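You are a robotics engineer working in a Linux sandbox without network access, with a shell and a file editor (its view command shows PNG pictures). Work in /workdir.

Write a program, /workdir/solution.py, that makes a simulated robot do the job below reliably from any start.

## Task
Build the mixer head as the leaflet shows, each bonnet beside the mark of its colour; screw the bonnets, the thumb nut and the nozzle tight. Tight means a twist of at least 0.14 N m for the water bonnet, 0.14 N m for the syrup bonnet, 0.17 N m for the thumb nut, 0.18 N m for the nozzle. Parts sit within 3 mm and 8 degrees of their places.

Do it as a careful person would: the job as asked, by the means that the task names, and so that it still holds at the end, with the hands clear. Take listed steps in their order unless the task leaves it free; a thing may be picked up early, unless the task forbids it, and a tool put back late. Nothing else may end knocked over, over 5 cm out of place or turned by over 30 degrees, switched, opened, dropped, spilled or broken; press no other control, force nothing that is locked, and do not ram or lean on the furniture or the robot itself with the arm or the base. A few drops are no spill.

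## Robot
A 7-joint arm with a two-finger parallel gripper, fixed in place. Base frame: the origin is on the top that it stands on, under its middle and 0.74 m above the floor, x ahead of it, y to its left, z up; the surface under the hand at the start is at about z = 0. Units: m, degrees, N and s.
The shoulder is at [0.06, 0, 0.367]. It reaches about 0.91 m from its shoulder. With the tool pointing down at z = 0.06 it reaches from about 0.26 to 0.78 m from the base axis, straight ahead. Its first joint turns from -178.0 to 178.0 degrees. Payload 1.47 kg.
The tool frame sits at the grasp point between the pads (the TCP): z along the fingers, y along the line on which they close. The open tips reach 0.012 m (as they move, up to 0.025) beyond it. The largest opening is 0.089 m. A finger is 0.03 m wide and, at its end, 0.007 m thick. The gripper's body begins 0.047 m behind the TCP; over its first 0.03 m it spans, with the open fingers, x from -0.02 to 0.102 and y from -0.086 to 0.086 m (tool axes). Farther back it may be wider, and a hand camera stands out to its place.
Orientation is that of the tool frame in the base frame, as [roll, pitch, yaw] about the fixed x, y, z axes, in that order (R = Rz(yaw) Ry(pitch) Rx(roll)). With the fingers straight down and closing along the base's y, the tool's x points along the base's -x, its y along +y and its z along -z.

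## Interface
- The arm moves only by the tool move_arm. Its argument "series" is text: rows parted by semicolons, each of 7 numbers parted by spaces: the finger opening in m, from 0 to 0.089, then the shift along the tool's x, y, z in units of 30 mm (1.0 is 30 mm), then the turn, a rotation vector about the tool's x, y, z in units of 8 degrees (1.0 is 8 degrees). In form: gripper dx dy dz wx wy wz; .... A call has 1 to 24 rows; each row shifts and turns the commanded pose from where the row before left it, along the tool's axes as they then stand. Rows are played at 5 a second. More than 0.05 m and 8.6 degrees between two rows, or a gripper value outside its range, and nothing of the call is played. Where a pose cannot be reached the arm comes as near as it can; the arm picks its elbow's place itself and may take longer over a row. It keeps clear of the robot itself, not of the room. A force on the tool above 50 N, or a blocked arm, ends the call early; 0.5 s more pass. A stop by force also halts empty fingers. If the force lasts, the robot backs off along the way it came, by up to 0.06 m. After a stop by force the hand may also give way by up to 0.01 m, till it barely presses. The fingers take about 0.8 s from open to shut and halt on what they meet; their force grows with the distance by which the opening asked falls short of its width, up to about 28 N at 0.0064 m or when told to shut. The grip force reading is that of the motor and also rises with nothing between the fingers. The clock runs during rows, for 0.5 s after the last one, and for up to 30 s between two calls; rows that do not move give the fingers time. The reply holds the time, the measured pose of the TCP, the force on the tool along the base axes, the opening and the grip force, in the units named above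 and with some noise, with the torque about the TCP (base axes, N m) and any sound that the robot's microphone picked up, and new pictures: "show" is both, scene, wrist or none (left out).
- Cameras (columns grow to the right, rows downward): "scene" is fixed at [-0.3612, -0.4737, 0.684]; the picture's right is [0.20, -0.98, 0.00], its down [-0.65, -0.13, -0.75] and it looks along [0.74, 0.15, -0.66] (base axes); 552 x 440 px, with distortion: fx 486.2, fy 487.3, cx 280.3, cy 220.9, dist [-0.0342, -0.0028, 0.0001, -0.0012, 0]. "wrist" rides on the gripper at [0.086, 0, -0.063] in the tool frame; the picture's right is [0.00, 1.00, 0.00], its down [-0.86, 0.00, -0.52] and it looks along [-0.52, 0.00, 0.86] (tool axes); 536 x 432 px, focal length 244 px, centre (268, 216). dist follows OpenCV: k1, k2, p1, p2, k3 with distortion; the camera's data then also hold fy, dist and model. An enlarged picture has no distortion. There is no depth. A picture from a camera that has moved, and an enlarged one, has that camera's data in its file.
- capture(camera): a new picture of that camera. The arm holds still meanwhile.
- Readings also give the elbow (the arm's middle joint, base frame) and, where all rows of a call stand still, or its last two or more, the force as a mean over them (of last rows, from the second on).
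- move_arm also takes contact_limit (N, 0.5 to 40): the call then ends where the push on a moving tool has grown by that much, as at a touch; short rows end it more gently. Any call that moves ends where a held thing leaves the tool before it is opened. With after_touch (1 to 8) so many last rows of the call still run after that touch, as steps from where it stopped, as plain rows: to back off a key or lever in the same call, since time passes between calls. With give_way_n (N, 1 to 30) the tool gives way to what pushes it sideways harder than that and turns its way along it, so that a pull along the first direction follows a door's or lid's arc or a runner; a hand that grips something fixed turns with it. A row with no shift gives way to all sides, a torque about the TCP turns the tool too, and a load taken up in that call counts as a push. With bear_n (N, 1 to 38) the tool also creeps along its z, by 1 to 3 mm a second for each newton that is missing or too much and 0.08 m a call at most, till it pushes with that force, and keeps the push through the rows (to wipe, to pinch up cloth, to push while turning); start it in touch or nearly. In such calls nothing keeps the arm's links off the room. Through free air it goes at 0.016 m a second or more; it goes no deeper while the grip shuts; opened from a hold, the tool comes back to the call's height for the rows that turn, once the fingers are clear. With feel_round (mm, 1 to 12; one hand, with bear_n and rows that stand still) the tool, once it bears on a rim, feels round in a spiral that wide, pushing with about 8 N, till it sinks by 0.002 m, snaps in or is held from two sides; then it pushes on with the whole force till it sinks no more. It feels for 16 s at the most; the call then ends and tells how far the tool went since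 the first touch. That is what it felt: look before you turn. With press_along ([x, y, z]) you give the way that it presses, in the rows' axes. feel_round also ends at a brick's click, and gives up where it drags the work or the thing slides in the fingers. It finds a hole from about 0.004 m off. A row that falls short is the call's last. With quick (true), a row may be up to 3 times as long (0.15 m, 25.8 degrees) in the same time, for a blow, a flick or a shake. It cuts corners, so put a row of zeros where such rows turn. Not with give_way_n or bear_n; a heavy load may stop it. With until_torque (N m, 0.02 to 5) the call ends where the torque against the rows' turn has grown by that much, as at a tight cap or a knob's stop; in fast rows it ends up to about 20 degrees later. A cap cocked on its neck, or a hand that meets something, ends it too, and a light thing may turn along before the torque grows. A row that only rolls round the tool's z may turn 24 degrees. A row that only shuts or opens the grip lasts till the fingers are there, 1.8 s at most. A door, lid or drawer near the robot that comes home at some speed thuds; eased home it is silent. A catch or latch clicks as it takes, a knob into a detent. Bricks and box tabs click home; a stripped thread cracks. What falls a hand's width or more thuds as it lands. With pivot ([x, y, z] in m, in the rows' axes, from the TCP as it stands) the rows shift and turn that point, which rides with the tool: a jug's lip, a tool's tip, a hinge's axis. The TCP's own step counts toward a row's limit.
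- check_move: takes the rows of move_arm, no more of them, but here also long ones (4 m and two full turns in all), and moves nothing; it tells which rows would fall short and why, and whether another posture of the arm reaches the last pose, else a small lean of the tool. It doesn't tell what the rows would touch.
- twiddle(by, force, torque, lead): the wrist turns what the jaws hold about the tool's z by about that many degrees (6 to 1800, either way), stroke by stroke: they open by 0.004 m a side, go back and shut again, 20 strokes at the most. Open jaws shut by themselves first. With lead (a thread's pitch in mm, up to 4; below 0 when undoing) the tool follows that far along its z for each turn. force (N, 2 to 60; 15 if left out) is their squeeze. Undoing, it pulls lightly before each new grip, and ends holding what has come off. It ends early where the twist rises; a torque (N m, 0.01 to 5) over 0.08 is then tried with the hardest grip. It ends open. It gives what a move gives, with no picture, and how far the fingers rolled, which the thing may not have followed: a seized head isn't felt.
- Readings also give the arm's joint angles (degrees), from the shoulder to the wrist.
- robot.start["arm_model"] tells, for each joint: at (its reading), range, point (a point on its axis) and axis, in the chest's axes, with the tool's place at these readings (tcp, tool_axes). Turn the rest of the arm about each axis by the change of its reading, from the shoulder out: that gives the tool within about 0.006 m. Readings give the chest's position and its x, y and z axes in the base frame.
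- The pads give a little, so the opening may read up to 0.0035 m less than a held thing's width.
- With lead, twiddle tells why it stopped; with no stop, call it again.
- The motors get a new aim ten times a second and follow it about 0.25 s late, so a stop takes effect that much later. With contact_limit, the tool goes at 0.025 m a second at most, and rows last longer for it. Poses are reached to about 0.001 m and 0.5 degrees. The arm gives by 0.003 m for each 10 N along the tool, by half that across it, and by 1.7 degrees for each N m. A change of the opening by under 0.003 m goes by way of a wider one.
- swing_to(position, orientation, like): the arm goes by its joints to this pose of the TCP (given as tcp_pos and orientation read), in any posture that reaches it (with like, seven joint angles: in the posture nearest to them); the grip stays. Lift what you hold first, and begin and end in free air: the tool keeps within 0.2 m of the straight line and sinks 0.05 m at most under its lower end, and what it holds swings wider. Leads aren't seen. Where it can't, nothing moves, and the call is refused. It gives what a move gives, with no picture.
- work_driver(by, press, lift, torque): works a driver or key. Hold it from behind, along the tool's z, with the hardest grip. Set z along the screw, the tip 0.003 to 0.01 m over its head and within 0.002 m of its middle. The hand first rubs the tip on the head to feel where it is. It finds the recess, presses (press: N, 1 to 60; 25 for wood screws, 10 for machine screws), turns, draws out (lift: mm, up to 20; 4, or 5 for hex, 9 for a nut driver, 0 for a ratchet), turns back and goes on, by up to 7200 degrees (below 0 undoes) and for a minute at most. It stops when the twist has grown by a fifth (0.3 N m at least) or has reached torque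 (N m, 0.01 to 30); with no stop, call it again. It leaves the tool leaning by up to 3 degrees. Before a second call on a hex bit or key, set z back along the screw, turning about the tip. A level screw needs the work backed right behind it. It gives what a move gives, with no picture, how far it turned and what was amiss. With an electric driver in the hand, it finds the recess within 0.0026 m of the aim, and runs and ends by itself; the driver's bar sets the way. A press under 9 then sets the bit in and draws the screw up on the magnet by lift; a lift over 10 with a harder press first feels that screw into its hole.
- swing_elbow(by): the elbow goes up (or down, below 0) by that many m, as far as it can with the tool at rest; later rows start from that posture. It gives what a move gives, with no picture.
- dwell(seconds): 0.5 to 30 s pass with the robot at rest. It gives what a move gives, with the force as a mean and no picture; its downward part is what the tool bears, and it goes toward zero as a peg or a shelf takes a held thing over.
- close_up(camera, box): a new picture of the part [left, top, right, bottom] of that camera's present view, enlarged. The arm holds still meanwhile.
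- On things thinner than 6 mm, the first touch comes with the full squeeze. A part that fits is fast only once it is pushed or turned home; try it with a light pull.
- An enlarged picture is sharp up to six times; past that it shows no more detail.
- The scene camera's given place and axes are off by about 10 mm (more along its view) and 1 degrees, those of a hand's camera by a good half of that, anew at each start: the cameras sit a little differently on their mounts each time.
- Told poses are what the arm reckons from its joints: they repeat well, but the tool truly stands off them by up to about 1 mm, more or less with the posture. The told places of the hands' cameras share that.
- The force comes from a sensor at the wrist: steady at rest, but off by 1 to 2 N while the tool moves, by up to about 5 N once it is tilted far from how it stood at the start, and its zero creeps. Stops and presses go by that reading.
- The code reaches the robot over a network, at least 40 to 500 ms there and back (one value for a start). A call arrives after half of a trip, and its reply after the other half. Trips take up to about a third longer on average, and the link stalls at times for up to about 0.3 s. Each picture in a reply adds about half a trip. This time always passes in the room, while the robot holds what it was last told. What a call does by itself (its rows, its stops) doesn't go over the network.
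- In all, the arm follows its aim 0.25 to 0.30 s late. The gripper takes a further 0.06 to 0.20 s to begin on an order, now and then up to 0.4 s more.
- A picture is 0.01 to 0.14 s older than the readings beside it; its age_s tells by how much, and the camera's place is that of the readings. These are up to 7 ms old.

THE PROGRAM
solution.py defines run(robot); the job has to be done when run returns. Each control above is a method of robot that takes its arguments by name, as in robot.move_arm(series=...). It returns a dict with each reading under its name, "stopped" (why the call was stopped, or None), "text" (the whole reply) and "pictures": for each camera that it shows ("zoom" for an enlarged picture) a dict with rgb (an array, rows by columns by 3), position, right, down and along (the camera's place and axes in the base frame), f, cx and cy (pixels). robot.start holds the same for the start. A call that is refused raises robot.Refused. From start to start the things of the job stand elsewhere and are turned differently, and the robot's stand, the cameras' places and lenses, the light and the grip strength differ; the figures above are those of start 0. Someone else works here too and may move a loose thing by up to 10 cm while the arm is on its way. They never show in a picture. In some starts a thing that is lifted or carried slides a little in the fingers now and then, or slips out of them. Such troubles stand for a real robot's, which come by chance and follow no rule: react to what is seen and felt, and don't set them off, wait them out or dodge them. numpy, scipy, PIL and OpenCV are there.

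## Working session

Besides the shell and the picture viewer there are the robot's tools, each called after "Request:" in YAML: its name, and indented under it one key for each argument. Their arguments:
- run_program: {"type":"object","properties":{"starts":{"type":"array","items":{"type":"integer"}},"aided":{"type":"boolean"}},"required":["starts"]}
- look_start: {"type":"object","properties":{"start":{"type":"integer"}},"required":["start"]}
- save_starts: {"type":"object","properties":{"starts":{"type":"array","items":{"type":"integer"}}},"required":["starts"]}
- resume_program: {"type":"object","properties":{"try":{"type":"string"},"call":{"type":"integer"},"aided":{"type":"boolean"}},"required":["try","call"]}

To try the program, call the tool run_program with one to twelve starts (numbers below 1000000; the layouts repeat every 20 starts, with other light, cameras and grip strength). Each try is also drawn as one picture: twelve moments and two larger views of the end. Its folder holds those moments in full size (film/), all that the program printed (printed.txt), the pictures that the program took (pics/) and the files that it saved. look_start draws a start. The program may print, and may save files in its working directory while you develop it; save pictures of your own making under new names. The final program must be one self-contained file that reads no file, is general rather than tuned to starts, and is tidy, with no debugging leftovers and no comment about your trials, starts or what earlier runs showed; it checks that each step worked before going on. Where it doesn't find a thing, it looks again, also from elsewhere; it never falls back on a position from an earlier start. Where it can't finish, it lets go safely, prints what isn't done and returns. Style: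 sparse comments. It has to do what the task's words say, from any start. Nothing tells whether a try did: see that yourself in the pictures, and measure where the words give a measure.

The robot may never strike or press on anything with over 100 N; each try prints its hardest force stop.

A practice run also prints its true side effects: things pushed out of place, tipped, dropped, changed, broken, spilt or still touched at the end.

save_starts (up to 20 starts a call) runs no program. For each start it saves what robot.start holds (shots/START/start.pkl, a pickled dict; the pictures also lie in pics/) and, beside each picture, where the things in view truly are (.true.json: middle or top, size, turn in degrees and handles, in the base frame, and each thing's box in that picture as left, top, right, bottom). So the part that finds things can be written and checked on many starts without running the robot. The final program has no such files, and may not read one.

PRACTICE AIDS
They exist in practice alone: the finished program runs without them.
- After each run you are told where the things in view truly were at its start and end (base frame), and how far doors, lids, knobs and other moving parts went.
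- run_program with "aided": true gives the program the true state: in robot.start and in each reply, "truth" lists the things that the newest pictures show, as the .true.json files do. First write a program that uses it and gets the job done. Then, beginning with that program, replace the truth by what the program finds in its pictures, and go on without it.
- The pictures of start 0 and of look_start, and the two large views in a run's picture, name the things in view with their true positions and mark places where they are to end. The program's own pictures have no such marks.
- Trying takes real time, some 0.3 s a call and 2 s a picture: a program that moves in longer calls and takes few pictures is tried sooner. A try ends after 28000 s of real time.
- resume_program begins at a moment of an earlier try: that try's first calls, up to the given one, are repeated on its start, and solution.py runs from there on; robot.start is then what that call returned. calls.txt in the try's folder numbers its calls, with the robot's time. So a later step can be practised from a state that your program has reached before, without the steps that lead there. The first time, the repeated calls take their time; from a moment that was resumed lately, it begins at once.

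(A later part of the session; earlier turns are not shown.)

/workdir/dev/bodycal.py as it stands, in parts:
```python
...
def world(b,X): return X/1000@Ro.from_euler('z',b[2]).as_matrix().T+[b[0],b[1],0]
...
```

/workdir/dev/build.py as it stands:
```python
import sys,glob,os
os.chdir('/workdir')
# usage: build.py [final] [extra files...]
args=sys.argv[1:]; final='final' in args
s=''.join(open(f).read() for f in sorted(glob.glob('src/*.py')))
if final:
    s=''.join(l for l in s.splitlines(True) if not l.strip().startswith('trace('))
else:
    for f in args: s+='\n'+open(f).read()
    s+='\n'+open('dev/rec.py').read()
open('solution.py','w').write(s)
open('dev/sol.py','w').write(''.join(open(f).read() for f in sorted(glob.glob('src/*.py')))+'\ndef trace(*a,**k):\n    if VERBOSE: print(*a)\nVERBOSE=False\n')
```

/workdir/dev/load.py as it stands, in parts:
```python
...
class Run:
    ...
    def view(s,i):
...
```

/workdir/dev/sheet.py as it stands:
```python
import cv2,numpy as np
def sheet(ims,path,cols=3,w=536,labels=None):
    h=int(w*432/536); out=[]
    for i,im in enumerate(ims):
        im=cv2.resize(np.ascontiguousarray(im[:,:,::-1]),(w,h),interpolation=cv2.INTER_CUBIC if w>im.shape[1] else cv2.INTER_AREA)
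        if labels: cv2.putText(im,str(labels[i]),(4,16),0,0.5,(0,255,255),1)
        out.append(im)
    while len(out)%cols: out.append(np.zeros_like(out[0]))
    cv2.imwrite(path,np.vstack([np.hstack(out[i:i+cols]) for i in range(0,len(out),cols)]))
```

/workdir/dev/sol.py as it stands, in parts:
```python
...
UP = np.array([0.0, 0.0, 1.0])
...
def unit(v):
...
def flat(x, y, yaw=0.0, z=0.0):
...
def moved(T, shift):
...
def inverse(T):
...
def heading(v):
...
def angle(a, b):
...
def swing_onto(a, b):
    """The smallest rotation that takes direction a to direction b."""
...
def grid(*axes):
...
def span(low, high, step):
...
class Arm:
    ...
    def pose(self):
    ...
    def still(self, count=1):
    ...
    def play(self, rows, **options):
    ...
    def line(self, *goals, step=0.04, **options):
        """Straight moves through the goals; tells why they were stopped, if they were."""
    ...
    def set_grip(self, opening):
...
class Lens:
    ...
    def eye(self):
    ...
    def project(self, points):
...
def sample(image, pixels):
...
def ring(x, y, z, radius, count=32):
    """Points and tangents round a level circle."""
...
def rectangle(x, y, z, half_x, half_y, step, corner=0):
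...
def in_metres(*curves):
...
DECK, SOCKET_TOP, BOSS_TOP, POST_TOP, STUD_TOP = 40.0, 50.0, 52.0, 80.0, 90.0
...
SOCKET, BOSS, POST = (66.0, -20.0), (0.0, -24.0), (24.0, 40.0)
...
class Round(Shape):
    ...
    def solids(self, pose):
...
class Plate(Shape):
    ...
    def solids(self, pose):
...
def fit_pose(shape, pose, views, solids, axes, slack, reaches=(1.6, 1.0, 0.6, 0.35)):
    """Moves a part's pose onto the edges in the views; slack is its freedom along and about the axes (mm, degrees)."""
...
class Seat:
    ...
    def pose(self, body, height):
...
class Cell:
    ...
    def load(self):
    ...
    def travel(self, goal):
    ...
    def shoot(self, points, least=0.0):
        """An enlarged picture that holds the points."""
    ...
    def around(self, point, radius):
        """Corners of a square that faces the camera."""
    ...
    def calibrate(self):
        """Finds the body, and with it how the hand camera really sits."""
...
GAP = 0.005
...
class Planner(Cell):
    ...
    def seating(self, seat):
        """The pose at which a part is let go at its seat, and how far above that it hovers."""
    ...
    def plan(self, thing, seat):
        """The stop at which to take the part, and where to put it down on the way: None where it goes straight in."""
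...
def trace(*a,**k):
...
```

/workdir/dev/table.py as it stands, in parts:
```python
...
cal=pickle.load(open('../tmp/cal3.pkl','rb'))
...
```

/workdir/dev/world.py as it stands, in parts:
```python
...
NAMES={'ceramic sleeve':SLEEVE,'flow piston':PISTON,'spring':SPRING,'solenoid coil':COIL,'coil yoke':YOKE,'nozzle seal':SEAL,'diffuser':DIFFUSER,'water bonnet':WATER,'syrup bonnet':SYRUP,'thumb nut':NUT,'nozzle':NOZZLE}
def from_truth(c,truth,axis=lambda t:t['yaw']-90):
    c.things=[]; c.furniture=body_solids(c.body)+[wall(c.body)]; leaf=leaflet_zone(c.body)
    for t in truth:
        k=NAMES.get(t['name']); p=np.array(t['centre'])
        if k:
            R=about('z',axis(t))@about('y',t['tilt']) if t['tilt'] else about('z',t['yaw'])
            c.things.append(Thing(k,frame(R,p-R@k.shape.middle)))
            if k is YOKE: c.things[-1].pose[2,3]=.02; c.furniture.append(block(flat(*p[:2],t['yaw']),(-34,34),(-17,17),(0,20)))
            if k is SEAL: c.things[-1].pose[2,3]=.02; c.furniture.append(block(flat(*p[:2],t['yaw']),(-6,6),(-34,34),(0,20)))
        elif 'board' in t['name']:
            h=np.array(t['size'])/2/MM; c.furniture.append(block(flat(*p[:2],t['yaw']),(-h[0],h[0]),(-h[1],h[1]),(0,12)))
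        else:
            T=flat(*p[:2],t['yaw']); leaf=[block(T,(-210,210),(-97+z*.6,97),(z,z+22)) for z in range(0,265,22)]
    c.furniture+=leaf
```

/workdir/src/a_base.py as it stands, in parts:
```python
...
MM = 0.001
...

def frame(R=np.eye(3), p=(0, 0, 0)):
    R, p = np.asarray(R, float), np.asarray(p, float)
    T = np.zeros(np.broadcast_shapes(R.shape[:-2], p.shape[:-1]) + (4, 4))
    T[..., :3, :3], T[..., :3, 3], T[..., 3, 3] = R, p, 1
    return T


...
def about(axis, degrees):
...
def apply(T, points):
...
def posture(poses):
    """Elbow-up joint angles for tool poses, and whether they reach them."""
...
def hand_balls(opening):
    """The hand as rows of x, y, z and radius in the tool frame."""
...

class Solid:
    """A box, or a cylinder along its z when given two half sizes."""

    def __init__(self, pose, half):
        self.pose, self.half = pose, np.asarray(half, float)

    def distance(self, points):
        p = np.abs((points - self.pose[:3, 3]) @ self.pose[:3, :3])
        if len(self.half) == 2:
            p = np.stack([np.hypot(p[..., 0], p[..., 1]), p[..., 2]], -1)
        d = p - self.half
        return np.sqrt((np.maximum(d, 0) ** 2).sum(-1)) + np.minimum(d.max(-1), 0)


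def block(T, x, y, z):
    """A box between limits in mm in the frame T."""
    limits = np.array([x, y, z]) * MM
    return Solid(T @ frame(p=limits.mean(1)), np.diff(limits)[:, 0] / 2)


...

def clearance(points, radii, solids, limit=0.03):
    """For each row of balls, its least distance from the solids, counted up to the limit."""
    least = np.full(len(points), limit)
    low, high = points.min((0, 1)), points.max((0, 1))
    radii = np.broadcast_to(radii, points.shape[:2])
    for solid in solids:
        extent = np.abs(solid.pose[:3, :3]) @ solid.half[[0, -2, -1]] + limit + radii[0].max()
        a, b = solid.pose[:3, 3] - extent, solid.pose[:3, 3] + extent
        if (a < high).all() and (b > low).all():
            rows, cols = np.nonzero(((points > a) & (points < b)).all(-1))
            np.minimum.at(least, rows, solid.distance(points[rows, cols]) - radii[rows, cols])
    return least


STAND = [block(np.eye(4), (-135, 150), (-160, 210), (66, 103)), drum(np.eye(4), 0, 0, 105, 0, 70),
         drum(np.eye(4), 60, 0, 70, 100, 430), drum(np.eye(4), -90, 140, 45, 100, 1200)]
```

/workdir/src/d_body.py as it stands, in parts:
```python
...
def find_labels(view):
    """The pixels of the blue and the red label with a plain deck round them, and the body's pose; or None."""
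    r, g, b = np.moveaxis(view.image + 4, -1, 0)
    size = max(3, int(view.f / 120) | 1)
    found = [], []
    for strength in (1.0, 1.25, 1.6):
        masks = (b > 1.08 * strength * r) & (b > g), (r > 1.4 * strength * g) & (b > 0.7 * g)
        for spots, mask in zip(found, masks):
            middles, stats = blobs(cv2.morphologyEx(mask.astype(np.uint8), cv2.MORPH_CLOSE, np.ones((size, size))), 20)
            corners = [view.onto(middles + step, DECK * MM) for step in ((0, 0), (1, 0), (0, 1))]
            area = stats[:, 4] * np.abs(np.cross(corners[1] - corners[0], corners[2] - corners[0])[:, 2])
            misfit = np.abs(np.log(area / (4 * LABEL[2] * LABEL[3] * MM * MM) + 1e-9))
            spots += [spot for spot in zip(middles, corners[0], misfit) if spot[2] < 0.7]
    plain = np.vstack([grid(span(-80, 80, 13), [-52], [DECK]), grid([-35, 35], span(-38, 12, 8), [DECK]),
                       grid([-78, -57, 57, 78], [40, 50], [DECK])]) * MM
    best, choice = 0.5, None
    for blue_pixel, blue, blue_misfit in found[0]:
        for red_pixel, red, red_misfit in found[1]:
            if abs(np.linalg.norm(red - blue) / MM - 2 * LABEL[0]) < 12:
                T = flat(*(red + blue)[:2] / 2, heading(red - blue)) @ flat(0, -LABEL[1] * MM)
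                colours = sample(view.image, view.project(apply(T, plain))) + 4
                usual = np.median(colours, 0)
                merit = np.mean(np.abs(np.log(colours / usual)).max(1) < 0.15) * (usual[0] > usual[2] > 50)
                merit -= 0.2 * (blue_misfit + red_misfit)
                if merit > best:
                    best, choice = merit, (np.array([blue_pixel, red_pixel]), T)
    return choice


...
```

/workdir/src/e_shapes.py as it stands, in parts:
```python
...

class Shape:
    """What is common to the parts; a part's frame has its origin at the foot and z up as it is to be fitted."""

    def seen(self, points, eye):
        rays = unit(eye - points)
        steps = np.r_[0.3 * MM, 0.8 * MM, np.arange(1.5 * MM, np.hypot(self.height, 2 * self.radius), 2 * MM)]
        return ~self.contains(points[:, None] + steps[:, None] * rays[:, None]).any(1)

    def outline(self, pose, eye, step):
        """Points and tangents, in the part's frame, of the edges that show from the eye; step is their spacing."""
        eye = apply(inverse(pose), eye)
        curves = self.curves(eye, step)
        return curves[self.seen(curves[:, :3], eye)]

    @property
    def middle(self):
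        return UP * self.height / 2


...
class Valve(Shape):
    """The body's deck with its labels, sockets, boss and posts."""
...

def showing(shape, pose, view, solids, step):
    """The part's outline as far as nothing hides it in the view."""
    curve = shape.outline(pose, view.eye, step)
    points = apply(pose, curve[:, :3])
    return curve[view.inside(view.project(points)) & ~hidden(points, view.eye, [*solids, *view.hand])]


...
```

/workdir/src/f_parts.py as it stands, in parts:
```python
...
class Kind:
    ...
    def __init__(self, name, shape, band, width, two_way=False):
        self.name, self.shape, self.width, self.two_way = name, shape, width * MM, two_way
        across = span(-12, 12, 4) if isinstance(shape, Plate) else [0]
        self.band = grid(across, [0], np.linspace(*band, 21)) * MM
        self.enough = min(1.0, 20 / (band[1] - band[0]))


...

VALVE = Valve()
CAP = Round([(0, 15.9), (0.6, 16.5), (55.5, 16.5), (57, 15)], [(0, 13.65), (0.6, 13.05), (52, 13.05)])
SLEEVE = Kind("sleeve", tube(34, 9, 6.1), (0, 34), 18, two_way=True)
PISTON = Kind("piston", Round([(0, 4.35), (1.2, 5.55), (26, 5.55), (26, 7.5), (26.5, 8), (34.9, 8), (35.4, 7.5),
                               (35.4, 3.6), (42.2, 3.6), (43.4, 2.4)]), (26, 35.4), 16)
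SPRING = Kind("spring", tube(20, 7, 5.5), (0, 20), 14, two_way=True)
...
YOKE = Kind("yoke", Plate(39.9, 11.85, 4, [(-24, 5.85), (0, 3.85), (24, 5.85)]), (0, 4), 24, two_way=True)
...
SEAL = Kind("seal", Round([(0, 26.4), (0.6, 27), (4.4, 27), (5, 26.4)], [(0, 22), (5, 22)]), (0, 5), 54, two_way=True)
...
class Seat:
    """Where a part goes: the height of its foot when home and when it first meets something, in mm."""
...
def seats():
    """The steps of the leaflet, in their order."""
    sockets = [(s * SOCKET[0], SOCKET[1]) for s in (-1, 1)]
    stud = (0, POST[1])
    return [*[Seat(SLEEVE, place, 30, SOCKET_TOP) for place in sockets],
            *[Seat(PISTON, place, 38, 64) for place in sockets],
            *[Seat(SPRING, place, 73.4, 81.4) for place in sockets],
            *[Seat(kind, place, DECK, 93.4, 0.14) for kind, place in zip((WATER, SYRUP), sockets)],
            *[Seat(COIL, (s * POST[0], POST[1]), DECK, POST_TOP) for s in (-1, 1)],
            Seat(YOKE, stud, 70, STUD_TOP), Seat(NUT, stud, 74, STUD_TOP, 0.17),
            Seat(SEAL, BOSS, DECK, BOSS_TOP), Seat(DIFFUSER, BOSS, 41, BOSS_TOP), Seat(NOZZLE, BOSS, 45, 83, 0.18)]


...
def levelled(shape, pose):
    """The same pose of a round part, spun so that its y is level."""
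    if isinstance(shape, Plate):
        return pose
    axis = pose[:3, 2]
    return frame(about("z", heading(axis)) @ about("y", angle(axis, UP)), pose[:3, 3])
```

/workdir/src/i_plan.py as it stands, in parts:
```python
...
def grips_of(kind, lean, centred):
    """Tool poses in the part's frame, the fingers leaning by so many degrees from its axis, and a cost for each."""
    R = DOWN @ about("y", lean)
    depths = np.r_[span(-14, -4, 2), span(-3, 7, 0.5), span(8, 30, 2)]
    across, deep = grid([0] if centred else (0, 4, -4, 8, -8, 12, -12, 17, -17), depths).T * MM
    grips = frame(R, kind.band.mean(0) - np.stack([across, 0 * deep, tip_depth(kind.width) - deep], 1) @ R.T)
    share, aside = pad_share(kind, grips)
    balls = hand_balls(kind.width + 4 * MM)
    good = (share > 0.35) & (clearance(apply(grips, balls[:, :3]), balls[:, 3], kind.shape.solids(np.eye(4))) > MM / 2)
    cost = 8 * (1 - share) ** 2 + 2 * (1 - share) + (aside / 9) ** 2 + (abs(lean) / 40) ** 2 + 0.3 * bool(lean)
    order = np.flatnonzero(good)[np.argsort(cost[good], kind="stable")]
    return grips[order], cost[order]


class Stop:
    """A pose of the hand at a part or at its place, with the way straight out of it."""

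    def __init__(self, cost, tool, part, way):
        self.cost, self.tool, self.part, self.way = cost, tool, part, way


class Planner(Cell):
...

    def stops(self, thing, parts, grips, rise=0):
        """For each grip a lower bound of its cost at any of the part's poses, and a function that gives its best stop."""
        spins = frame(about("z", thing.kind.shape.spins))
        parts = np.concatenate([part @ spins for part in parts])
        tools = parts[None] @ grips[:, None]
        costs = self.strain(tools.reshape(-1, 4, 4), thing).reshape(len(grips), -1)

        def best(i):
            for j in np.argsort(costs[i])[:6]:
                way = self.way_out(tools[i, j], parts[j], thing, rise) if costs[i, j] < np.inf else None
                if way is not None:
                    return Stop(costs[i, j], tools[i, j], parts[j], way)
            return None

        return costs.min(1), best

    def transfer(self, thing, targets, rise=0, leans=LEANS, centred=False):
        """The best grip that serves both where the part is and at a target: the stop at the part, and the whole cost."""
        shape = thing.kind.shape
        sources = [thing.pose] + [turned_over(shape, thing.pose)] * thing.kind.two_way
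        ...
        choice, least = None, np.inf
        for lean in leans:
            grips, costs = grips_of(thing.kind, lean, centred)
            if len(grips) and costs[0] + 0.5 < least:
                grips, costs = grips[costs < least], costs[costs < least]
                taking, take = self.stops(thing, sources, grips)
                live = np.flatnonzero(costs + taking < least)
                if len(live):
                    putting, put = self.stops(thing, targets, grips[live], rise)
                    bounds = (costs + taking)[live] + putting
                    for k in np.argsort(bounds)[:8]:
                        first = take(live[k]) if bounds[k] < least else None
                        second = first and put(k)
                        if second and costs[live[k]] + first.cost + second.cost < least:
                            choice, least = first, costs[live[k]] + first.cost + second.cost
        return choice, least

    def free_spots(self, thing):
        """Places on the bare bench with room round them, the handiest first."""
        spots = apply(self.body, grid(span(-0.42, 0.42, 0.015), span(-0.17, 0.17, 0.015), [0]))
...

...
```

```bash
cd /workdir; python3 - <<'E'
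s=open('src/a_base.py').read()
a=s.index('class Solid:'); b=s.index('def block(')
s=s[:a]+'''class Solid:
    """A box, or a cylinder along its z when given two half sizes."""

    def __init__(self, pose, half):
        self.pose, self.half = pose, np.asarray(half, float)
        self.top = pose[2, 3] + np.abs(pose[2, :3]) @ self.half[[0, -2, -1]]

    def distance(self, points):
        x, y, z = np.abs(self.pose[:3, :3].T @ (points.reshape(-1, 3) - self.pose[:3, 3]).T)
        x, y = (np.sqrt(x * x + y * y) - self.half[0], -1.0) if len(self.half) == 2 else (x - self.half[0], y - self.half[1])
        z = z - self.half[-1]
        outside = np.sqrt(np.maximum(x, 0) ** 2 + np.maximum(y, 0) ** 2 + np.maximum(z, 0) ** 2)
        return (outside + np.minimum(np.maximum(np.maximum(x, y), z), 0)).reshape(points.shape[:-1])


'''+s[b:]
a=s.index('def clearance('); b=s.index('STAND =')
s=s[:a]+'''def clearance(points, radii, solids, limit=0.03):
    """For each row of balls, its least distance from the solids, counted up to the limit."""
    least, radii = np.full(len(points), limit), np.broadcast_to(radii, points.shape[1])
    low, high, balls = points.min(0), points.max(0), np.swapaxes(points, 0, 1)
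    middles, spread = (low + high) / 2, np.linalg.norm(high - low, axis=1) / 2 + radii
    for solid in solids:
        near = low[:, 2] - radii < solid.top + limit
        if near.any():
            near &= solid.distance(middles) < spread + limit
        if near.any():
            least = np.minimum(least, (solid.distance(balls[near]) - radii[near, None]).min(0))
    return least


'''+s[b:]
open('src/a_base.py','w').write(s)
s=open('src/i_plan.py').read()
a=s.index("        for lean in leans:"); b=s.index("    def free_spots")
s=s[:a]+'''        for lean in leans:
            grips, costs = grips_of(thing.kind, lean, centred)
            if len(grips) and costs[0] + 0.5 < least:
                live = self.possible(thing, sources, grips)
                live[live] = live.any() and self.possible(thing, targets, grips[live])
                for batch in np.array_split(np.flatnonzero(live), live.sum() // 12 + 1):
                    if len(batch) and costs[batch[0]] + 0.5 < least:
                        taking, take = self.stops(thing, sources, grips[batch])
                        putting, put = self.stops(thing, targets, grips[batch], rise)
                        bounds = costs[batch] + taking + putting
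                        for k in np.argsort(bounds)[:4]:
                            first = take(k) if bounds[k] < least else None
                            second = first and put(k)
                            if second and costs[batch[k]] + first.cost + second.cost < least:
                                choice, least = first, costs[batch[k]] + first.cost + second.cost
        return choice, least

'''+s[b:]
s=s.replace('''    def stops(self, thing, parts, grips, rise=0):
        """For each grip a lower bound of its cost at any of the part's poses, and a function that gives its best stop."""
        spins = frame(about("z", thing.kind.shape.spins))
        parts = np.concatenate([part @ spins for part in parts])
''','''    def possible(self, thing, parts, grips):
        """A quick test, by reach and by a few points of the hand, of which grips may serve at one of the part's poses."""
        tools = spun(thing.kind.shape, parts)[None] @ grips[:, None]
        ends = [grips[:, 2, 3].argmin(), 0, grips[:, 2, 3].argmax()]
        tools = tools[:, posture(tools[ends])[1].reshape(3, -1).any(0)]
        if not tools.size:
            return np.zeros(len(grips), bool)
        balls = hand_balls(thing.kind.width)
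        balls = balls[(balls[:, 3] > 0.02) | (np.abs(np.abs(balls[:, 0]) - 13.9 * MM) < 1e-5)]
        points = apply(tools.reshape(-1, 4, 4), balls[:, :3])
        room = np.minimum(clearance(points, balls[:, 3], self.solids([thing]), MM), (points[..., 2] - balls[:, 3]).min(1))
        return (room > MM / 2).reshape(len(grips), -1).any(1)

    def stops(self, thing, parts, grips, rise=0):
        """For each grip a lower bound of its cost at any of the part's poses, and a function that gives its best stop."""
        parts = spun(thing.kind.shape, parts)
''')
s=s.replace('''class Stop:''','''def spun(shape, poses):
    """All the poses that differ from these only by a spin that does not matter."""
    return np.concatenate([pose @ frame(about("z", shape.spins)) for pose in poses])


class Stop:''')
open('src/i_plan.py','w').write(s)
E
python3 dev/build.py; cd dev;  export OMP_NUM_THREADS=1 OPENBLAS_NUM_THREADS=1; timeout 300 python3 -m cProfile -s tottime plantest.py 11 12 | head -16 | cut -c1-260
```

```text
11 3s slee 15/3.4 | slee 0/2.3 | pist 0/1.1 | pist 0/1.1 | spri 0/0.7 | spri 0/0.7 | wate 0/0.0 | syru 0/0.0 | coil 0/0.0 | coil 0/0.3 | yoke 0/2.6 | thum 0/0.0 | seal 0/1.9 | diff 0/0.0 | nozz 0/0.0
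12 7s slee 0/2.2 | slee 0/2.2 | pist 0/1.1 | pist 0/1.1 | spri 0/0.7 | spri 30/2.4 | wate 0/0.0 | syruL U30/5.7 0/0.0 | coil 15/1.1 | coil 0/0.0 | yoke 0/3.2 | thum U30/5.7 0/0.0 | seal 0/1.8 | diff 15/1.4 | nozz 0/0.0
         9924575 function calls (9909899 primitive calls) in 10.656 seconds

   Ordered by: internal time

   ncalls  tottime  percall  cumtime  percall filename:lineno(function)
    63503    1.767    0.000    1.818    0.000 sol.py:164(distance)
     1498    1.134    0.001    5.361    0.004 sol.py:96(posture)
    77896    0.814    0.000    2.802    0.000 numeric.py:1556(cross)
   339689    0.717    0.000    0.717    0.000 {method 'reduce' of 'numpy.ufunc' objects}
   467376    0.703    0.000    1.100    0.000 numeric.py:1420(normalize_axis_tuple)
     2278    0.666    0.000    2.981    0.001 sol.py:189(clearance)
     2146    0.474    0.000    0.479    0.000 sol.py:41(apply)
   233688    0.469    0.000    1.773    0.000 numeric.py:1482(moveaxis)
     2124    0.335    0.000    0.455    0.000 sol.py:83(forward)
```

```bash
cd /workdir
python3 - <<'E'
s=open('src/a_base.py').read()
s=s.replace('''def frame(R=''','''def cross(a, b):
    i, j = [1, 2, 0], [2, 0, 1]
    return a[..., i] * b[..., j] - a[..., j] * b[..., i]


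def frame(R=''',1).replace("np.cross(","cross(")
open('src/a_base.py','w').write(s)
s=open('src/d_body.py').read().replace("np.cross(","cross(")
open('src/d_body.py','w').write(s)
E
python3 dev/build.py; cd dev;  export OMP_NUM_THREADS=1 OPENBLAS_NUM_THREADS=1; (timeout 400 python3 plantest.py 0 1 2 3 4 5 6 7 8 9 > ../tmp/p1.txt 2>&1 & timeout 400 python3 plantest.py 10 14 15 16 17 18 19 > ../tmp/p2.txt 2>&1; wait); cat ../tmp/p1.txt ../tmp/p2.txt | sed -E 's/ \| [a-z]{4} (0|15)\/[0-3]\.[0-9]//g'
```

```text
0 7s slee 0/2.2 | syruL U75/10.0 0/0.0 | diff 30/1.4
1 4s slee 0/2.3 | pist 30/3.7 | syruL U45/9.0 0/0.0 | yoke FAIL(r0.77) | thum U30/5.3 0/0.0
2 3s slee 0/2.2 | syruL U60/7.0 0/0.0 | thum U15/5.6 0/0.0
3 300s slee U60/9.3 0/2.2 | slee FAIL(r0.45) | pist FAIL(r0.52) | pist FAIL(r0.38) | spri FAIL(r0.57) | spri FAIL(r0.33) | wate U15/4.6 0/0.0 | coil FAIL(r0.42) | coil FAIL(r0.19) | diff 30/1.8
4 6s slee 0/2.2 | spriL 75/7.0 | coil 45/2.0 | yoke FAIL(r0.81)
5 7s slee 0/2.2 | sleeL U75/11.8 0/2.2 | pistL U45/10.0 0/1.1 | thum U15/5.3 0/0.0
6 5s slee 0/2.3 | syruL U30/6.3 0/0.0 | coil 45/2.4 | yoke FAIL(r0.80) | thumL U60/8.7 0/0.0
7 3s slee 30/3.9 | wateL U45/8.8 0/0.0 | coil 45/2.0 | yoke FAIL(r0.82) | thum U30/6.1 0/0.0
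8 6s slee 0/2.2 | syruL R75/12.9 U30/6.0 0/0.0 | thum U30/5.8 0/0.0 | diff 30/1.6
9 4s slee 0/2.4 | pist 30/5.5 | wateL U30/6.5 0/0.0 | syruL U60/7.8 0/0.0 | coil 30/1.3 | yoke FAIL(r0.78) | thum U15/4.8 0/0.0 | nozz U15/4.6 0/0.0
10 4s sleeL 30/6.9 | wate U45/5.8 0/0.0 | yoke FAIL(r0.21)
14 6s slee 0/2.2 | pist 45/4.6 | wateL U45/6.1 0/0.0 | yoke FAIL(r0.23) | thum U30/5.9 0/0.0
15 9s sleeL R60/13.0 U60/8.2 0/2.2 | yoke FAIL(r0.83)
16 7s slee 0/2.2 | pistL 75/8.2 | yoke FAIL(r0.23) | thum U15/5.4 0/0.1 | seal 15/4.2
17 2s slee 45/5.3 | pistL U60/7.6 0/1.1 | syruL U60/7.0 0/0.0
18 4s slee 0/2.2 | pistL R75/13.7 U45/6.5 0/1.1 | wate U45/5.8 0/0.0
19 5s slee 0/2.2 | spriL 90/10.3 | wate U30/4.9 0/0.0 | yoke 0/4.4
```

```bash
cd /workdir/dev; sed -i 's/L+=pickle.load(open(f,.rb.))\[0\]\[1\]\[.truth.\]/L=list(pickle.load(open(f,"rb"))[0][1]["truth"])/' table.py; python3 table.py >/dev/null; python3 - <<'E'
from load import *
tab=pickle.load(open('../tmp/truth.pkl','rb')); cal=pickle.load(open('../tmp/cal3.pkl','rb'))
def rect(n,i,name,x,y,z,k):
    r=Run(n); r.mount=cal[n][0]; t=[t for t in tab[int(n[9:])] if t['name'].startswith(name)][0]; B=flat(*t['centre'][:2],t['yaw'])
    if i is None: i=min(range(5,15),key=lambda i:np.linalg.norm(r.view(i).project(B[:3,3])-[268,216]))
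    v=r.view(i)
    yy,xx=np.meshgrid(np.arange(y[1],y[0],-1/k),np.arange(*x,1/k),indexing='ij')
    im=sample(v.rgb,v.project(apply(B,np.stack([xx,yy,0*xx+z],-1).reshape(-1,3)*MM))).reshape(*xx.shape,3).copy()
    st=10 if k>4 else 50
    for a in range(-200,200,st):
        if y[0]<a<y[1]: im[int((y[1]-a)*k),::4]=(0,255,0)
        if x[0]<a<x[1]: im[::4,int((a-x[0])*k)]=(0,255,0)
    return im
A=np.hstack([rect('008_start2',15,'nozzle p',(0,90),(-90,-35),20,7),rect('008_start3',15,'nozzle p',(0,90),(-90,-35),20,7),rect('007_start10',15,'nozzle p',(-100,-30),(-95,-15),20,385/80)])
B=np.hstack([rect('008_start3',None,'nozzle p',(-130,130),(-120,120),12,2),rect('008_start2',None,'nozzle p',(-130,130),(-120,120),12,2),rect('008_start2',None,'reg',(-130,130),(-120,120),12,2)])
w=max(A.shape[1],B.shape[1]); pad=lambda a:np.pad(a,((0,0),(0,w-a.shape[1]),(0,0)))
cv2.imwrite('../tmp/a.png',np.vstack([pad(A),pad(B)])[:,:,::-1])
E
```

```text
(no output)
```

View /workdir/tmp/a.png

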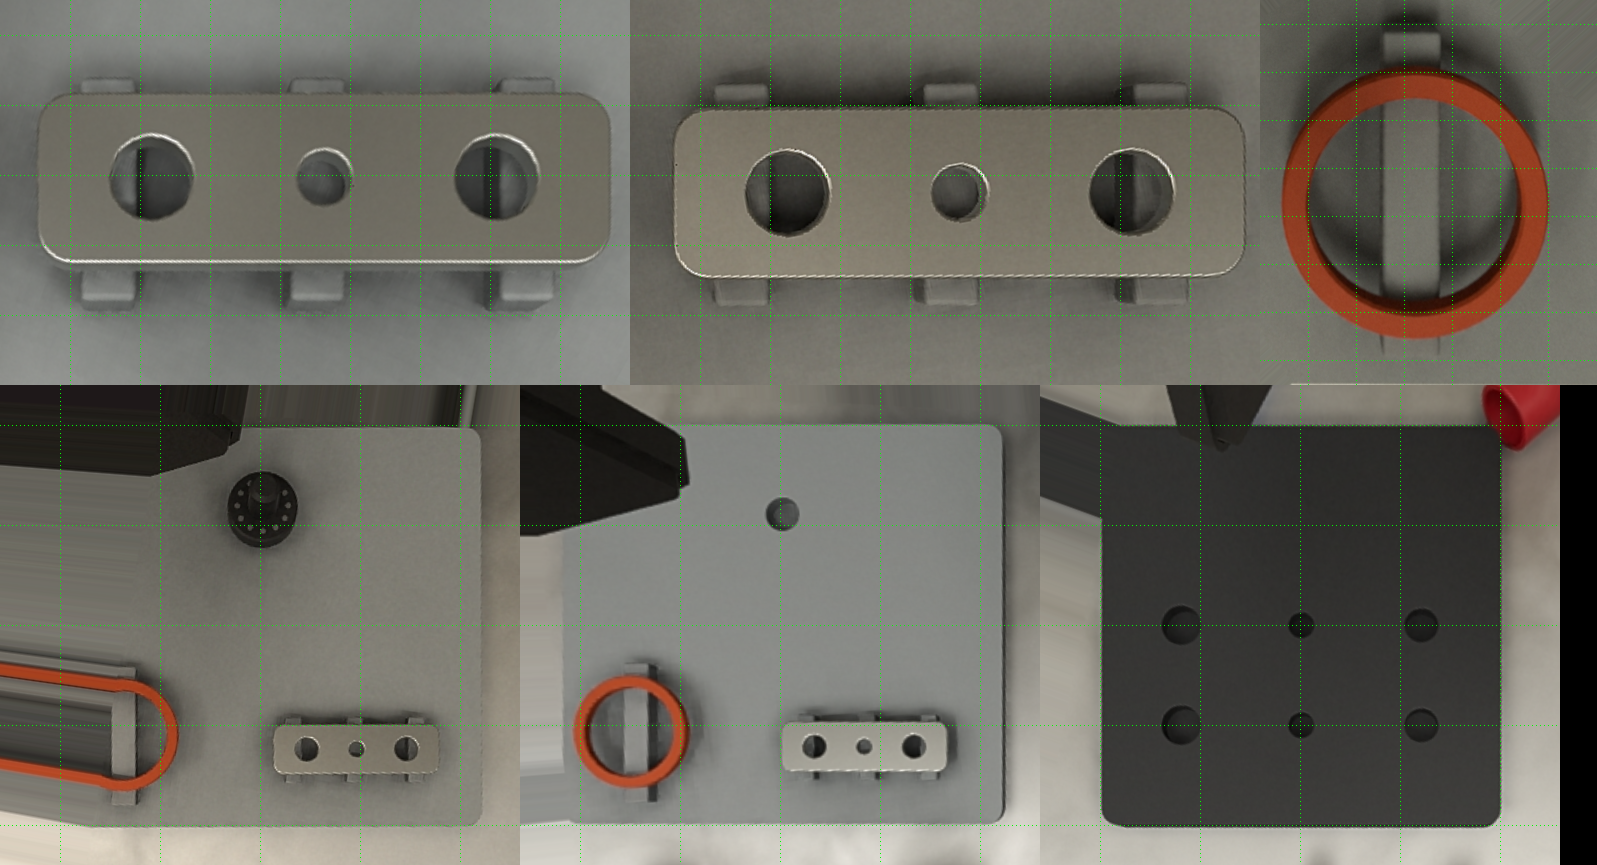

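```bash
cd /workdir; python3 - <<'E'
s=open('src/e_shapes.py').read()
s=s.replace('''def showing(''','''class Board(Shape):
    """A parts board with its holes and rails, in mm."""

    height, radius = BOARD * MM, 30 * MM

    def __init__(self, half_x, half_y, holes, rails=()):
        self.half, self.holes, self.rails = (half_x, half_y), holes, rails

    def solids(self, pose):
        pieces = [(0, 0, *self.half, BOARD)] + [(*rail, RAIL) for rail in self.rails]
        return [block(pose, (x - a, x + a), (y - b, y + b), (0, top)) for x, y, a, b, top in pieces]

    def outline(self, pose, eye, step):
        return in_metres(rectangle(0, 0, BOARD - 0.3, *self.half, step / MM, 8),
                         *[ring(x, y, BOARD, r, int(6 * r * MM / step) + 4) for x, y, r in self.holes],
                         *[rectangle(x, y, RAIL - 0.3, a, b, step / MM) for x, y, a, b in self.rails])


def showing(''').replace('''class Shape:''','''BOARD, RAIL = 12.0, 20.0


class Shape:''')
open('src/e_shapes.py','w').write(s)
s=open('src/f_parts.py').read()
s=s.replace('''VALVE = Valve()
''','''VALVE = Valve()
BLACK_BOARD = Board(100, 100, [(x, y, r) for x, r in ((-60, 9.8), (0, 6.3), (60, 8.3)) for y in (0, -50)])
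GREY_BOARD = Board(110, 100, [(0, 55, 8.3)], [(-68, -55, 6, 33)] + [(x, -62, 4, 16) for x in (15, 45, 75)])
''')
s=s.replace('''        across = span(-12, 12, 4) if isinstance(shape, Plate) else [0]
        self.band = grid(across, [0], np.linspace(*band, 21)) * MM
        self.enough = min(1.0, 20 / (band[1] - band[0]))''','''        if isinstance(shape, Plate):
            self.band, self.enough = grid(span(-34, 34, 2), [0], np.linspace(*band, 9)) * MM, 0.25
        else:
            self.band, self.enough = grid([0], [0], np.linspace(*band, 21)) * MM, min(1.0, 20 / (band[1] - band[0]))''')
s=s.replace("Seat(YOKE, stud, 70, STUD_TOP)","Seat(YOKE, stud, 70, STUD_TOP, drop=2)").replace("Seat(SEAL, BOSS, DECK, BOSS_TOP)","Seat(SEAL, BOSS, DECK, BOSS_TOP, drop=1.5)").replace("Seat(PISTON, place, 38, 64)","Seat(PISTON, place, 38, 64, drop=2)")
open('src/f_parts.py','w').write(s)
s=open('src/i_plan.py').read()
s=s.replace('''    depths = np.r_[span(-14, -4, 2), span(-3, 7, 0.5), span(8, 30, 2)]
    across, deep = grid([0] if centred else (0, 4, -4, 8, -8, 12, -12, 17, -17), depths).T * MM''','''    depths = span(-16, 30, 1) if lean else np.r_[span(-12, 0, 1), span(0.3, 3.3, 0.5), span(4, 30, 1)]
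    offsets = np.array([0, 4, 8, 12, 17] + [22, 27] * isinstance(kind.shape, Plate))
    across, deep = grid([0] if centred else np.r_[offsets, -offsets[1:]], depths).T * MM''')
s=s.replace("live.sum() // 12 + 1):","live.sum() // 12 + 1)[:6]:")
open('src/i_plan.py','w').write(s)
s=open('dev/world.py').read()
import re
s=re.sub(r"; c.furniture.append\(block\(flat\(\*p\[:2\],t\['yaw'\]\),\(-[36].*","",s)
s=s.replace("h=np.array(t['size'])/2/MM; c.furniture.append(block(flat(*p[:2],t['yaw']),(-h[0],h[0]),(-h[1],h[1]),(0,12)))","c.furniture+=(BLACK_BOARD if 'reg' in t['name'] else GREY_BOARD).solids(flat(*p[:2],t['yaw']))")
open('dev/world.py','w').write(s)
E
python3 dev/build.py; cd dev;  export OMP_NUM_THREADS=1 OPENBLAS_NUM_THREADS=1; (timeout 400 python3 plantest.py 0 1 2 3 4 5 6 7 8 9 > ../tmp/p1.txt 2>&1 & timeout 400 python3 plantest.py 10 14 15 16 17 18 19 > ../tmp/p2.txt 2>&1; wait); cat ../tmp/p1.txt ../tmp/p2.txt | sed -E 's/ \| [a-x][a-z]{3} (0|15)\/[0-3]\.[0-9]//g'
```

```text
0 6s slee 0/2.2 | syruL U75/10.0 0/0.0 | yoke 0/0.7 | diff 30/1.4
1 4s slee 0/2.3 | pist 30/2.5 | syruL U45/9.0 0/0.0 | yoke 15/2.7 | thum U30/5.3 0/0.0
2 3s slee 0/2.2 | syruL U60/7.0 0/0.0 | yoke 0/1.1 | thum U30/5.6 0/0.0
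3 3s slee 0/2.2 | wate U15/4.7 0/0.0 | yoke 0/1.2 | diff 30/1.8
4 6s slee 0/2.2 | spriL 75/7.0 | coil 45/2.0 | yoke 30/4.6
5 8s slee 0/2.2 | sleeL U75/11.8 0/2.2 | pistL 45/7.4 | yoke 0/0.7 | thum U15/5.3 0/0.0
6 4s slee 0/2.3 | syruL U30/6.2 0/0.0 | coil 45/2.4 | yoke 30/4.6 | thumL U60/8.9 0/0.0
7 3s slee 30/3.9 | wateL U45/8.8 0/0.0 | coil 45/2.0 | yoke 30/5.1 | thum U30/6.2 0/0.0
8 5s slee 0/2.2 | syruL R75/12.9 U30/6.0 0/0.0 | yoke 0/0.9 | thum U30/5.8 0/0.0 | diff 30/1.6
9 3s slee 0/2.4 | pist 45/3.6 | wateL U30/6.5 0/0.0 | syruL U60/7.8 0/0.0 | coil 30/1.3 | yoke 15/2.7 | thum U15/4.8 0/0.0 | nozz U15/4.6 0/0.0
10 3s sleeL 30/6.9 | wate U45/6.0 0/0.0 | yoke 15/2.9
14 3s slee 0/2.2 | pist 45/3.4 | wateL U45/6.1 0/0.0 | yoke 0/1.6 | thum U30/5.9 0/0.0
15 9s sleeL R60/13.2 U60/8.4 0/2.2 | spri 30/2.2 | yoke 45/5.7
16 4s slee 0/2.2 | pistL 75/7.4 | yoke 15/2.8 | thum U15/5.4 0/0.1
17 2s slee 45/5.3 | pistL U60/7.6 0/0.2 | syruL U60/7.0 0/0.0 | yoke 0/0.6
18 4s slee 0/2.2 | pistL R75/13.7 45/4.2 | wate U45/5.6 0/0.0 | yoke 0/0.8
19 4s slee 0/2.2 | spriL 90/10.3 | wate U30/4.9 0/0.0 | yoke 0/1.2
```

```bash
cd /workdir; sed -i 's/np.linspace(\*band, 9)) \* MM, 0.25/np.linspace(*band, 9)) * MM, 0.35/' src/f_parts.py
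cat > dev/x4.py <<'E'
def squared(T):
    """in-hand pose after the pads have centred and squared the part"""
    return T
class Job(Planner):
    def st(self,*a):
        s=self.arm.state; trace(*a,'z %.1f'%(s['tcp_pos'][2]/MM),'F',np.array(s['wrist_force']),'T',np.array(s['torque']),'open %.1f'%(s['opening']/MM),'gf',s['gripper_force'])
    def take(self,thing,stop):
        arm,shape=self.arm,thing.kind.shape
        arm.set_grip(thing.kind.width+2*GAP)
        self.travel(moved(stop.tool,stop.way))
        view=self.shoot(self.around(thing.middle,max(shape.radius,shape.height/2)+.012))
        part=stop.part
        if thing.kind is not SPRING:
            for _ in range(2): part=fit_pose(shape,part,[view],self.solids([thing]),np.eye(3),(3,3,.3,.5,.5,2))
        trace('hover',thing.kind.name,(apply(part,shape.middle)-thing.middle)/MM,'tilt',angle(part[:3,2],stop.part[:3,2]),'lean',angle(stop.tool[:3,2],-part[:3,2]),kind=thing.kind.name,pose=part)
        tool=part@inverse(stop.part)@stop.tool
        arm.line(moved(tool,stop.way*.8)); arm.line(moved(tool,unit(stop.way)*.006),step=.005,contact_limit=5)
        arm.line(tool,step=.0015,contact_limit=4); self.st('down',(arm.pose[:3,3]-tool[:3,3])/MM)
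        if thing.kind is SEAL:
            for d in (.5,2,4): arm.set_grip(thing.kind.width+.003) ; arm.set_grip(thing.kind.width-d*MM); self.st('seal',d)
        arm.set_grip(thing.kind.width-.01); self.st('shut')
        T=inverse(arm.pose)@part; m=apply(T,shape.middle); R=swing_onto(T[:3,2],T[:3,2]*[1,0,1])@T[:3,:3]
        thing.in_hand=frame(R,m*[1,0,1]-R@shape.middle); self.held=thing
        arm.line(moved(arm.pose,stop.way),step=.012); self.st('lifted')
    def look_held(self,extra=None):
        thing=self.held; shape=thing.kind.shape; P=self.arm.pose@thing.in_hand
        pts=apply(P,shape.hull); pts=pts if extra is None else np.vstack([pts,extra])
        view=self.shoot(np.vstack([self.around(p,.006) for p in pts]))
        P=view.tool@thing.in_hand
        if thing.kind is not SPRING:
            for _ in range(2): P=fit_pose(shape,P,[view],[],view.tool[:3,:3],(2,.7,1.5,.5,4,.5))
        T=inverse(view.tool)@P; trace('in hand',(T[:3,3]-thing.in_hand[:3,3])/MM,Rotation.from_matrix(T[:3,:3]@thing.in_hand[:3,:3].T).as_rotvec(degrees=True),kind=thing.kind.name,pose=P)
        thing.in_hand=T; return view
    def aligned(self,target):
        part=self.arm.pose@self.held.in_hand
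        R=swing_onto(part[:3,2],target[:3,2])@part[:3,:3]
        if isinstance(self.held.kind.shape,Plate): R=about('z',(heading(target[:3,0])-heading(R[:,0])+90)%180-90)@R
        return frame(R,target[:3,3])@inverse(self.held.in_hand)
    def foot(self): return (self.arm.pose@self.held.in_hand)[2,3]/MM
    def bring(self,seat):
        thing=self.held; arm=self.arm
        targets,rise=self.seating(seat)
        stop=self.stops(thing,targets,inverse(thing.in_hand)[None],rise)[1](0)
        if stop is None:
            targets=[moved(targets[0],UP*.002)]; stop=self.stops(thing,targets,inverse(thing.in_hand)[None],rise)[1](0); trace('raised')
        self.travel(moved(stop.tool,stop.way))
        spot=seat.pose(self.body,50)[:3,3]
        v1=self.look_held(); v2=self.shoot(self.around(spot,.075))
        thing.pose=arm.pose@thing.in_hand
        body=fit_pose(VALVE,self.body,[v1,v2],self.solids()+thing.solids(),np.eye(3),(1,1,.7,.05,.05,.15))
        trace('body',(seat.pose(body,50)[:3,3]-spot)/MM,kind='body',pose=body)
        goal=self.aligned(seat.pose(body,seat.entry+2.5)); self.local=body
        arm.line(moved(goal,UP*.004),step=.008); trace('miss',(arm.pose[:3,3]-goal[:3,3])/MM); arm.line(goal); self.st('entry',(arm.pose[:3,3]-goal[:3,3])/MM)
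        return stop
    def sink(self,seat,depth,limit=5):
        arm=self.arm; goal=moved(arm.pose,-UP*(self.foot()-depth)*MM)
        arm.line(goal,step=.0015,contact_limit=limit); self.st('sunk foot %.1f'%self.foot()); arm.play(arm.still(3)); self.st('  rest foot %.1f'%self.foot(),arm.state.get('mean force'))
    def leave(self,seat,stop):
        thing=self.held; arm=self.arm
        arm.set_grip(thing.kind.width+2*GAP); self.st('open')
        thing.pose=arm.pose@thing.in_hand; self.held=None; thing.seat=seat; seat.thing=thing
        arm.line(moved(arm.pose,UP*.06),step=.012)
        view=self.shoot(self.around(thing.middle,.045)); shape=thing.kind.shape
        if thing.kind is not SPRING:
            for _ in range(2): thing.pose=fit_pose(shape,thing.pose,[view],self.solids([thing]),np.eye(3),(.7,.7,3,2,2,2))
        trace('left',thing.kind.name,apply(inverse(self.local),thing.pose[:3,3])/MM,angle(thing.pose[:3,2],UP),kind=thing.kind.name,pose=thing.pose)
def setup(robot):
    c=Job(robot); vs=c.calibrate(); return c
E
python3 - <<'E'
import pickle
tab=pickle.load(open('/workdir/tmp/truth.pkl','rb'))
open('/workdir/dev/tab.py','w').write('FURN='+repr({s:[t for t in L if 'board' in t['name'] or 'leaf' in t['name']] for s,L in tab.items()})+'\n')
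E
cat > dev/x5.py <<'E'
def run(robot):
    c=Job(robot); c.calibrate(); from_truth(c,[t for t in robot.start['truth'] if t['name'] in NAMES]+FURN[11]); S=seats()
    trace('state',mount=c.mount,body=c.body)
    for i,seat in enumerate(S[:6]):
        th=[t for t in c.things if t.kind is seat.kind and t.seat is None][0]
        stop,tg,cost=c.plan(th,seat); trace('=====',seat.kind.name,cost,tg is None)
        c.take(th,stop); stop=c.bring(seat); c.sink(seat,seat.home-8); f=c.foot(); c.leave(seat,stop)
        if i<2: d=f+1-seat.home; S[i+2].home+=d; S[i+2].entry+=d; S[i+4].home+=d; S[i+4].entry+=d
E
python3 dev/build.py dev/world.py dev/tab.py dev/x4.py dev/x5.py
```

```text
(no output)
```

Request:
run_program:
  starts: [11]
  aided: true

```text
start 11: the program ran to its end; ended at 220 s after 124 calls; force stops 0; side effects: none; picture: runs/009_start11/film.png
truly, at the start (base frame, m): ceramic sleeve middle [0.779, 0.189, 0.017], turned -25.0 degrees; flow piston middle [0.532, 0.466, 0.022], turned 53.0 degrees; spring middle [0.301, 0.453, 0.01], turned -34.0 degrees; solenoid coil middle [0.307, 0.398, 0.015], turned 13.0 degrees; ceramic sleeve middle [0.349, 0.154, 0.017], turned 84.0 degrees; flow piston middle [0.55, 0.19, 0.022], turned 153.0 degrees; spring middle [0.631, 0.138, 0.01], turned 15.0 degrees; solenoid coil middle [0.285, 0.198, 0.015], turned 36.0 degrees; coil yoke middle [0.027, 0.359, 0.022], turned 163.0 degrees; nozzle seal middle [0.133, 0.319, 0.023], turned 163.0 degrees; diffuser middle [0.053, 0.47, 0.021], turned -135.0 degrees; water bonnet middle [0.608, 0.26, 0.041], turned -28.0 degrees; syrup bonnet middle [0.478, 0.209, 0.029], turned -161.0 degrees; thumb nut middle [0.109, 0.487, 0.008], turned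 -68.0 degrees; nozzle middle [0.42, 0.45, 0.035], turned -72.0 degrees; mixer head leaflet middle [0.389, -0.012, 0.133], turned -174.0 degrees
truly, at the end (base frame, m): ceramic sleeve middle [0.417, 0.325, 0.045], turned 141.0 degrees; flow piston middle [0.417, 0.325, 0.058], turned 53.0 degrees; spring middle [0.416, 0.324, 0.081], turned -94.0 degrees; solenoid coil middle [0.307, 0.398, 0.015], turned 13.0 degrees; ceramic sleeve middle [0.285, 0.325, 0.045], turned 113.0 degrees; flow piston middle [0.285, 0.325, 0.058], turned -162.0 degrees; spring middle [0.285, 0.325, 0.081], turned 0.0 degrees; solenoid coil middle [0.285, 0.198, 0.015], turned 36.0 degrees; coil yoke middle [0.027, 0.359, 0.022], turned 163.0 degrees; nozzle seal middle [0.133, 0.319, 0.023], turned 163.0 degrees; diffuser middle [0.053, 0.47, 0.021], turned -135.0 degrees; syrup bonnet middle [0.478, 0.209, 0.029], turned -161.0 degrees; thumb nut middle [0.109, 0.487, 0.008], turned -68.0 degrees; nozzle middle [0.42, 0.45, 0.035], turned -72.0 degrees; nozzle parts board middle [0.052, 0.286, 0.01], turned 163.0 degrees; mixer head leaflet middle [0.389, -0.012, 0.133], turned -174.0 degrees
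real 282 cpu 3 pics 28
```

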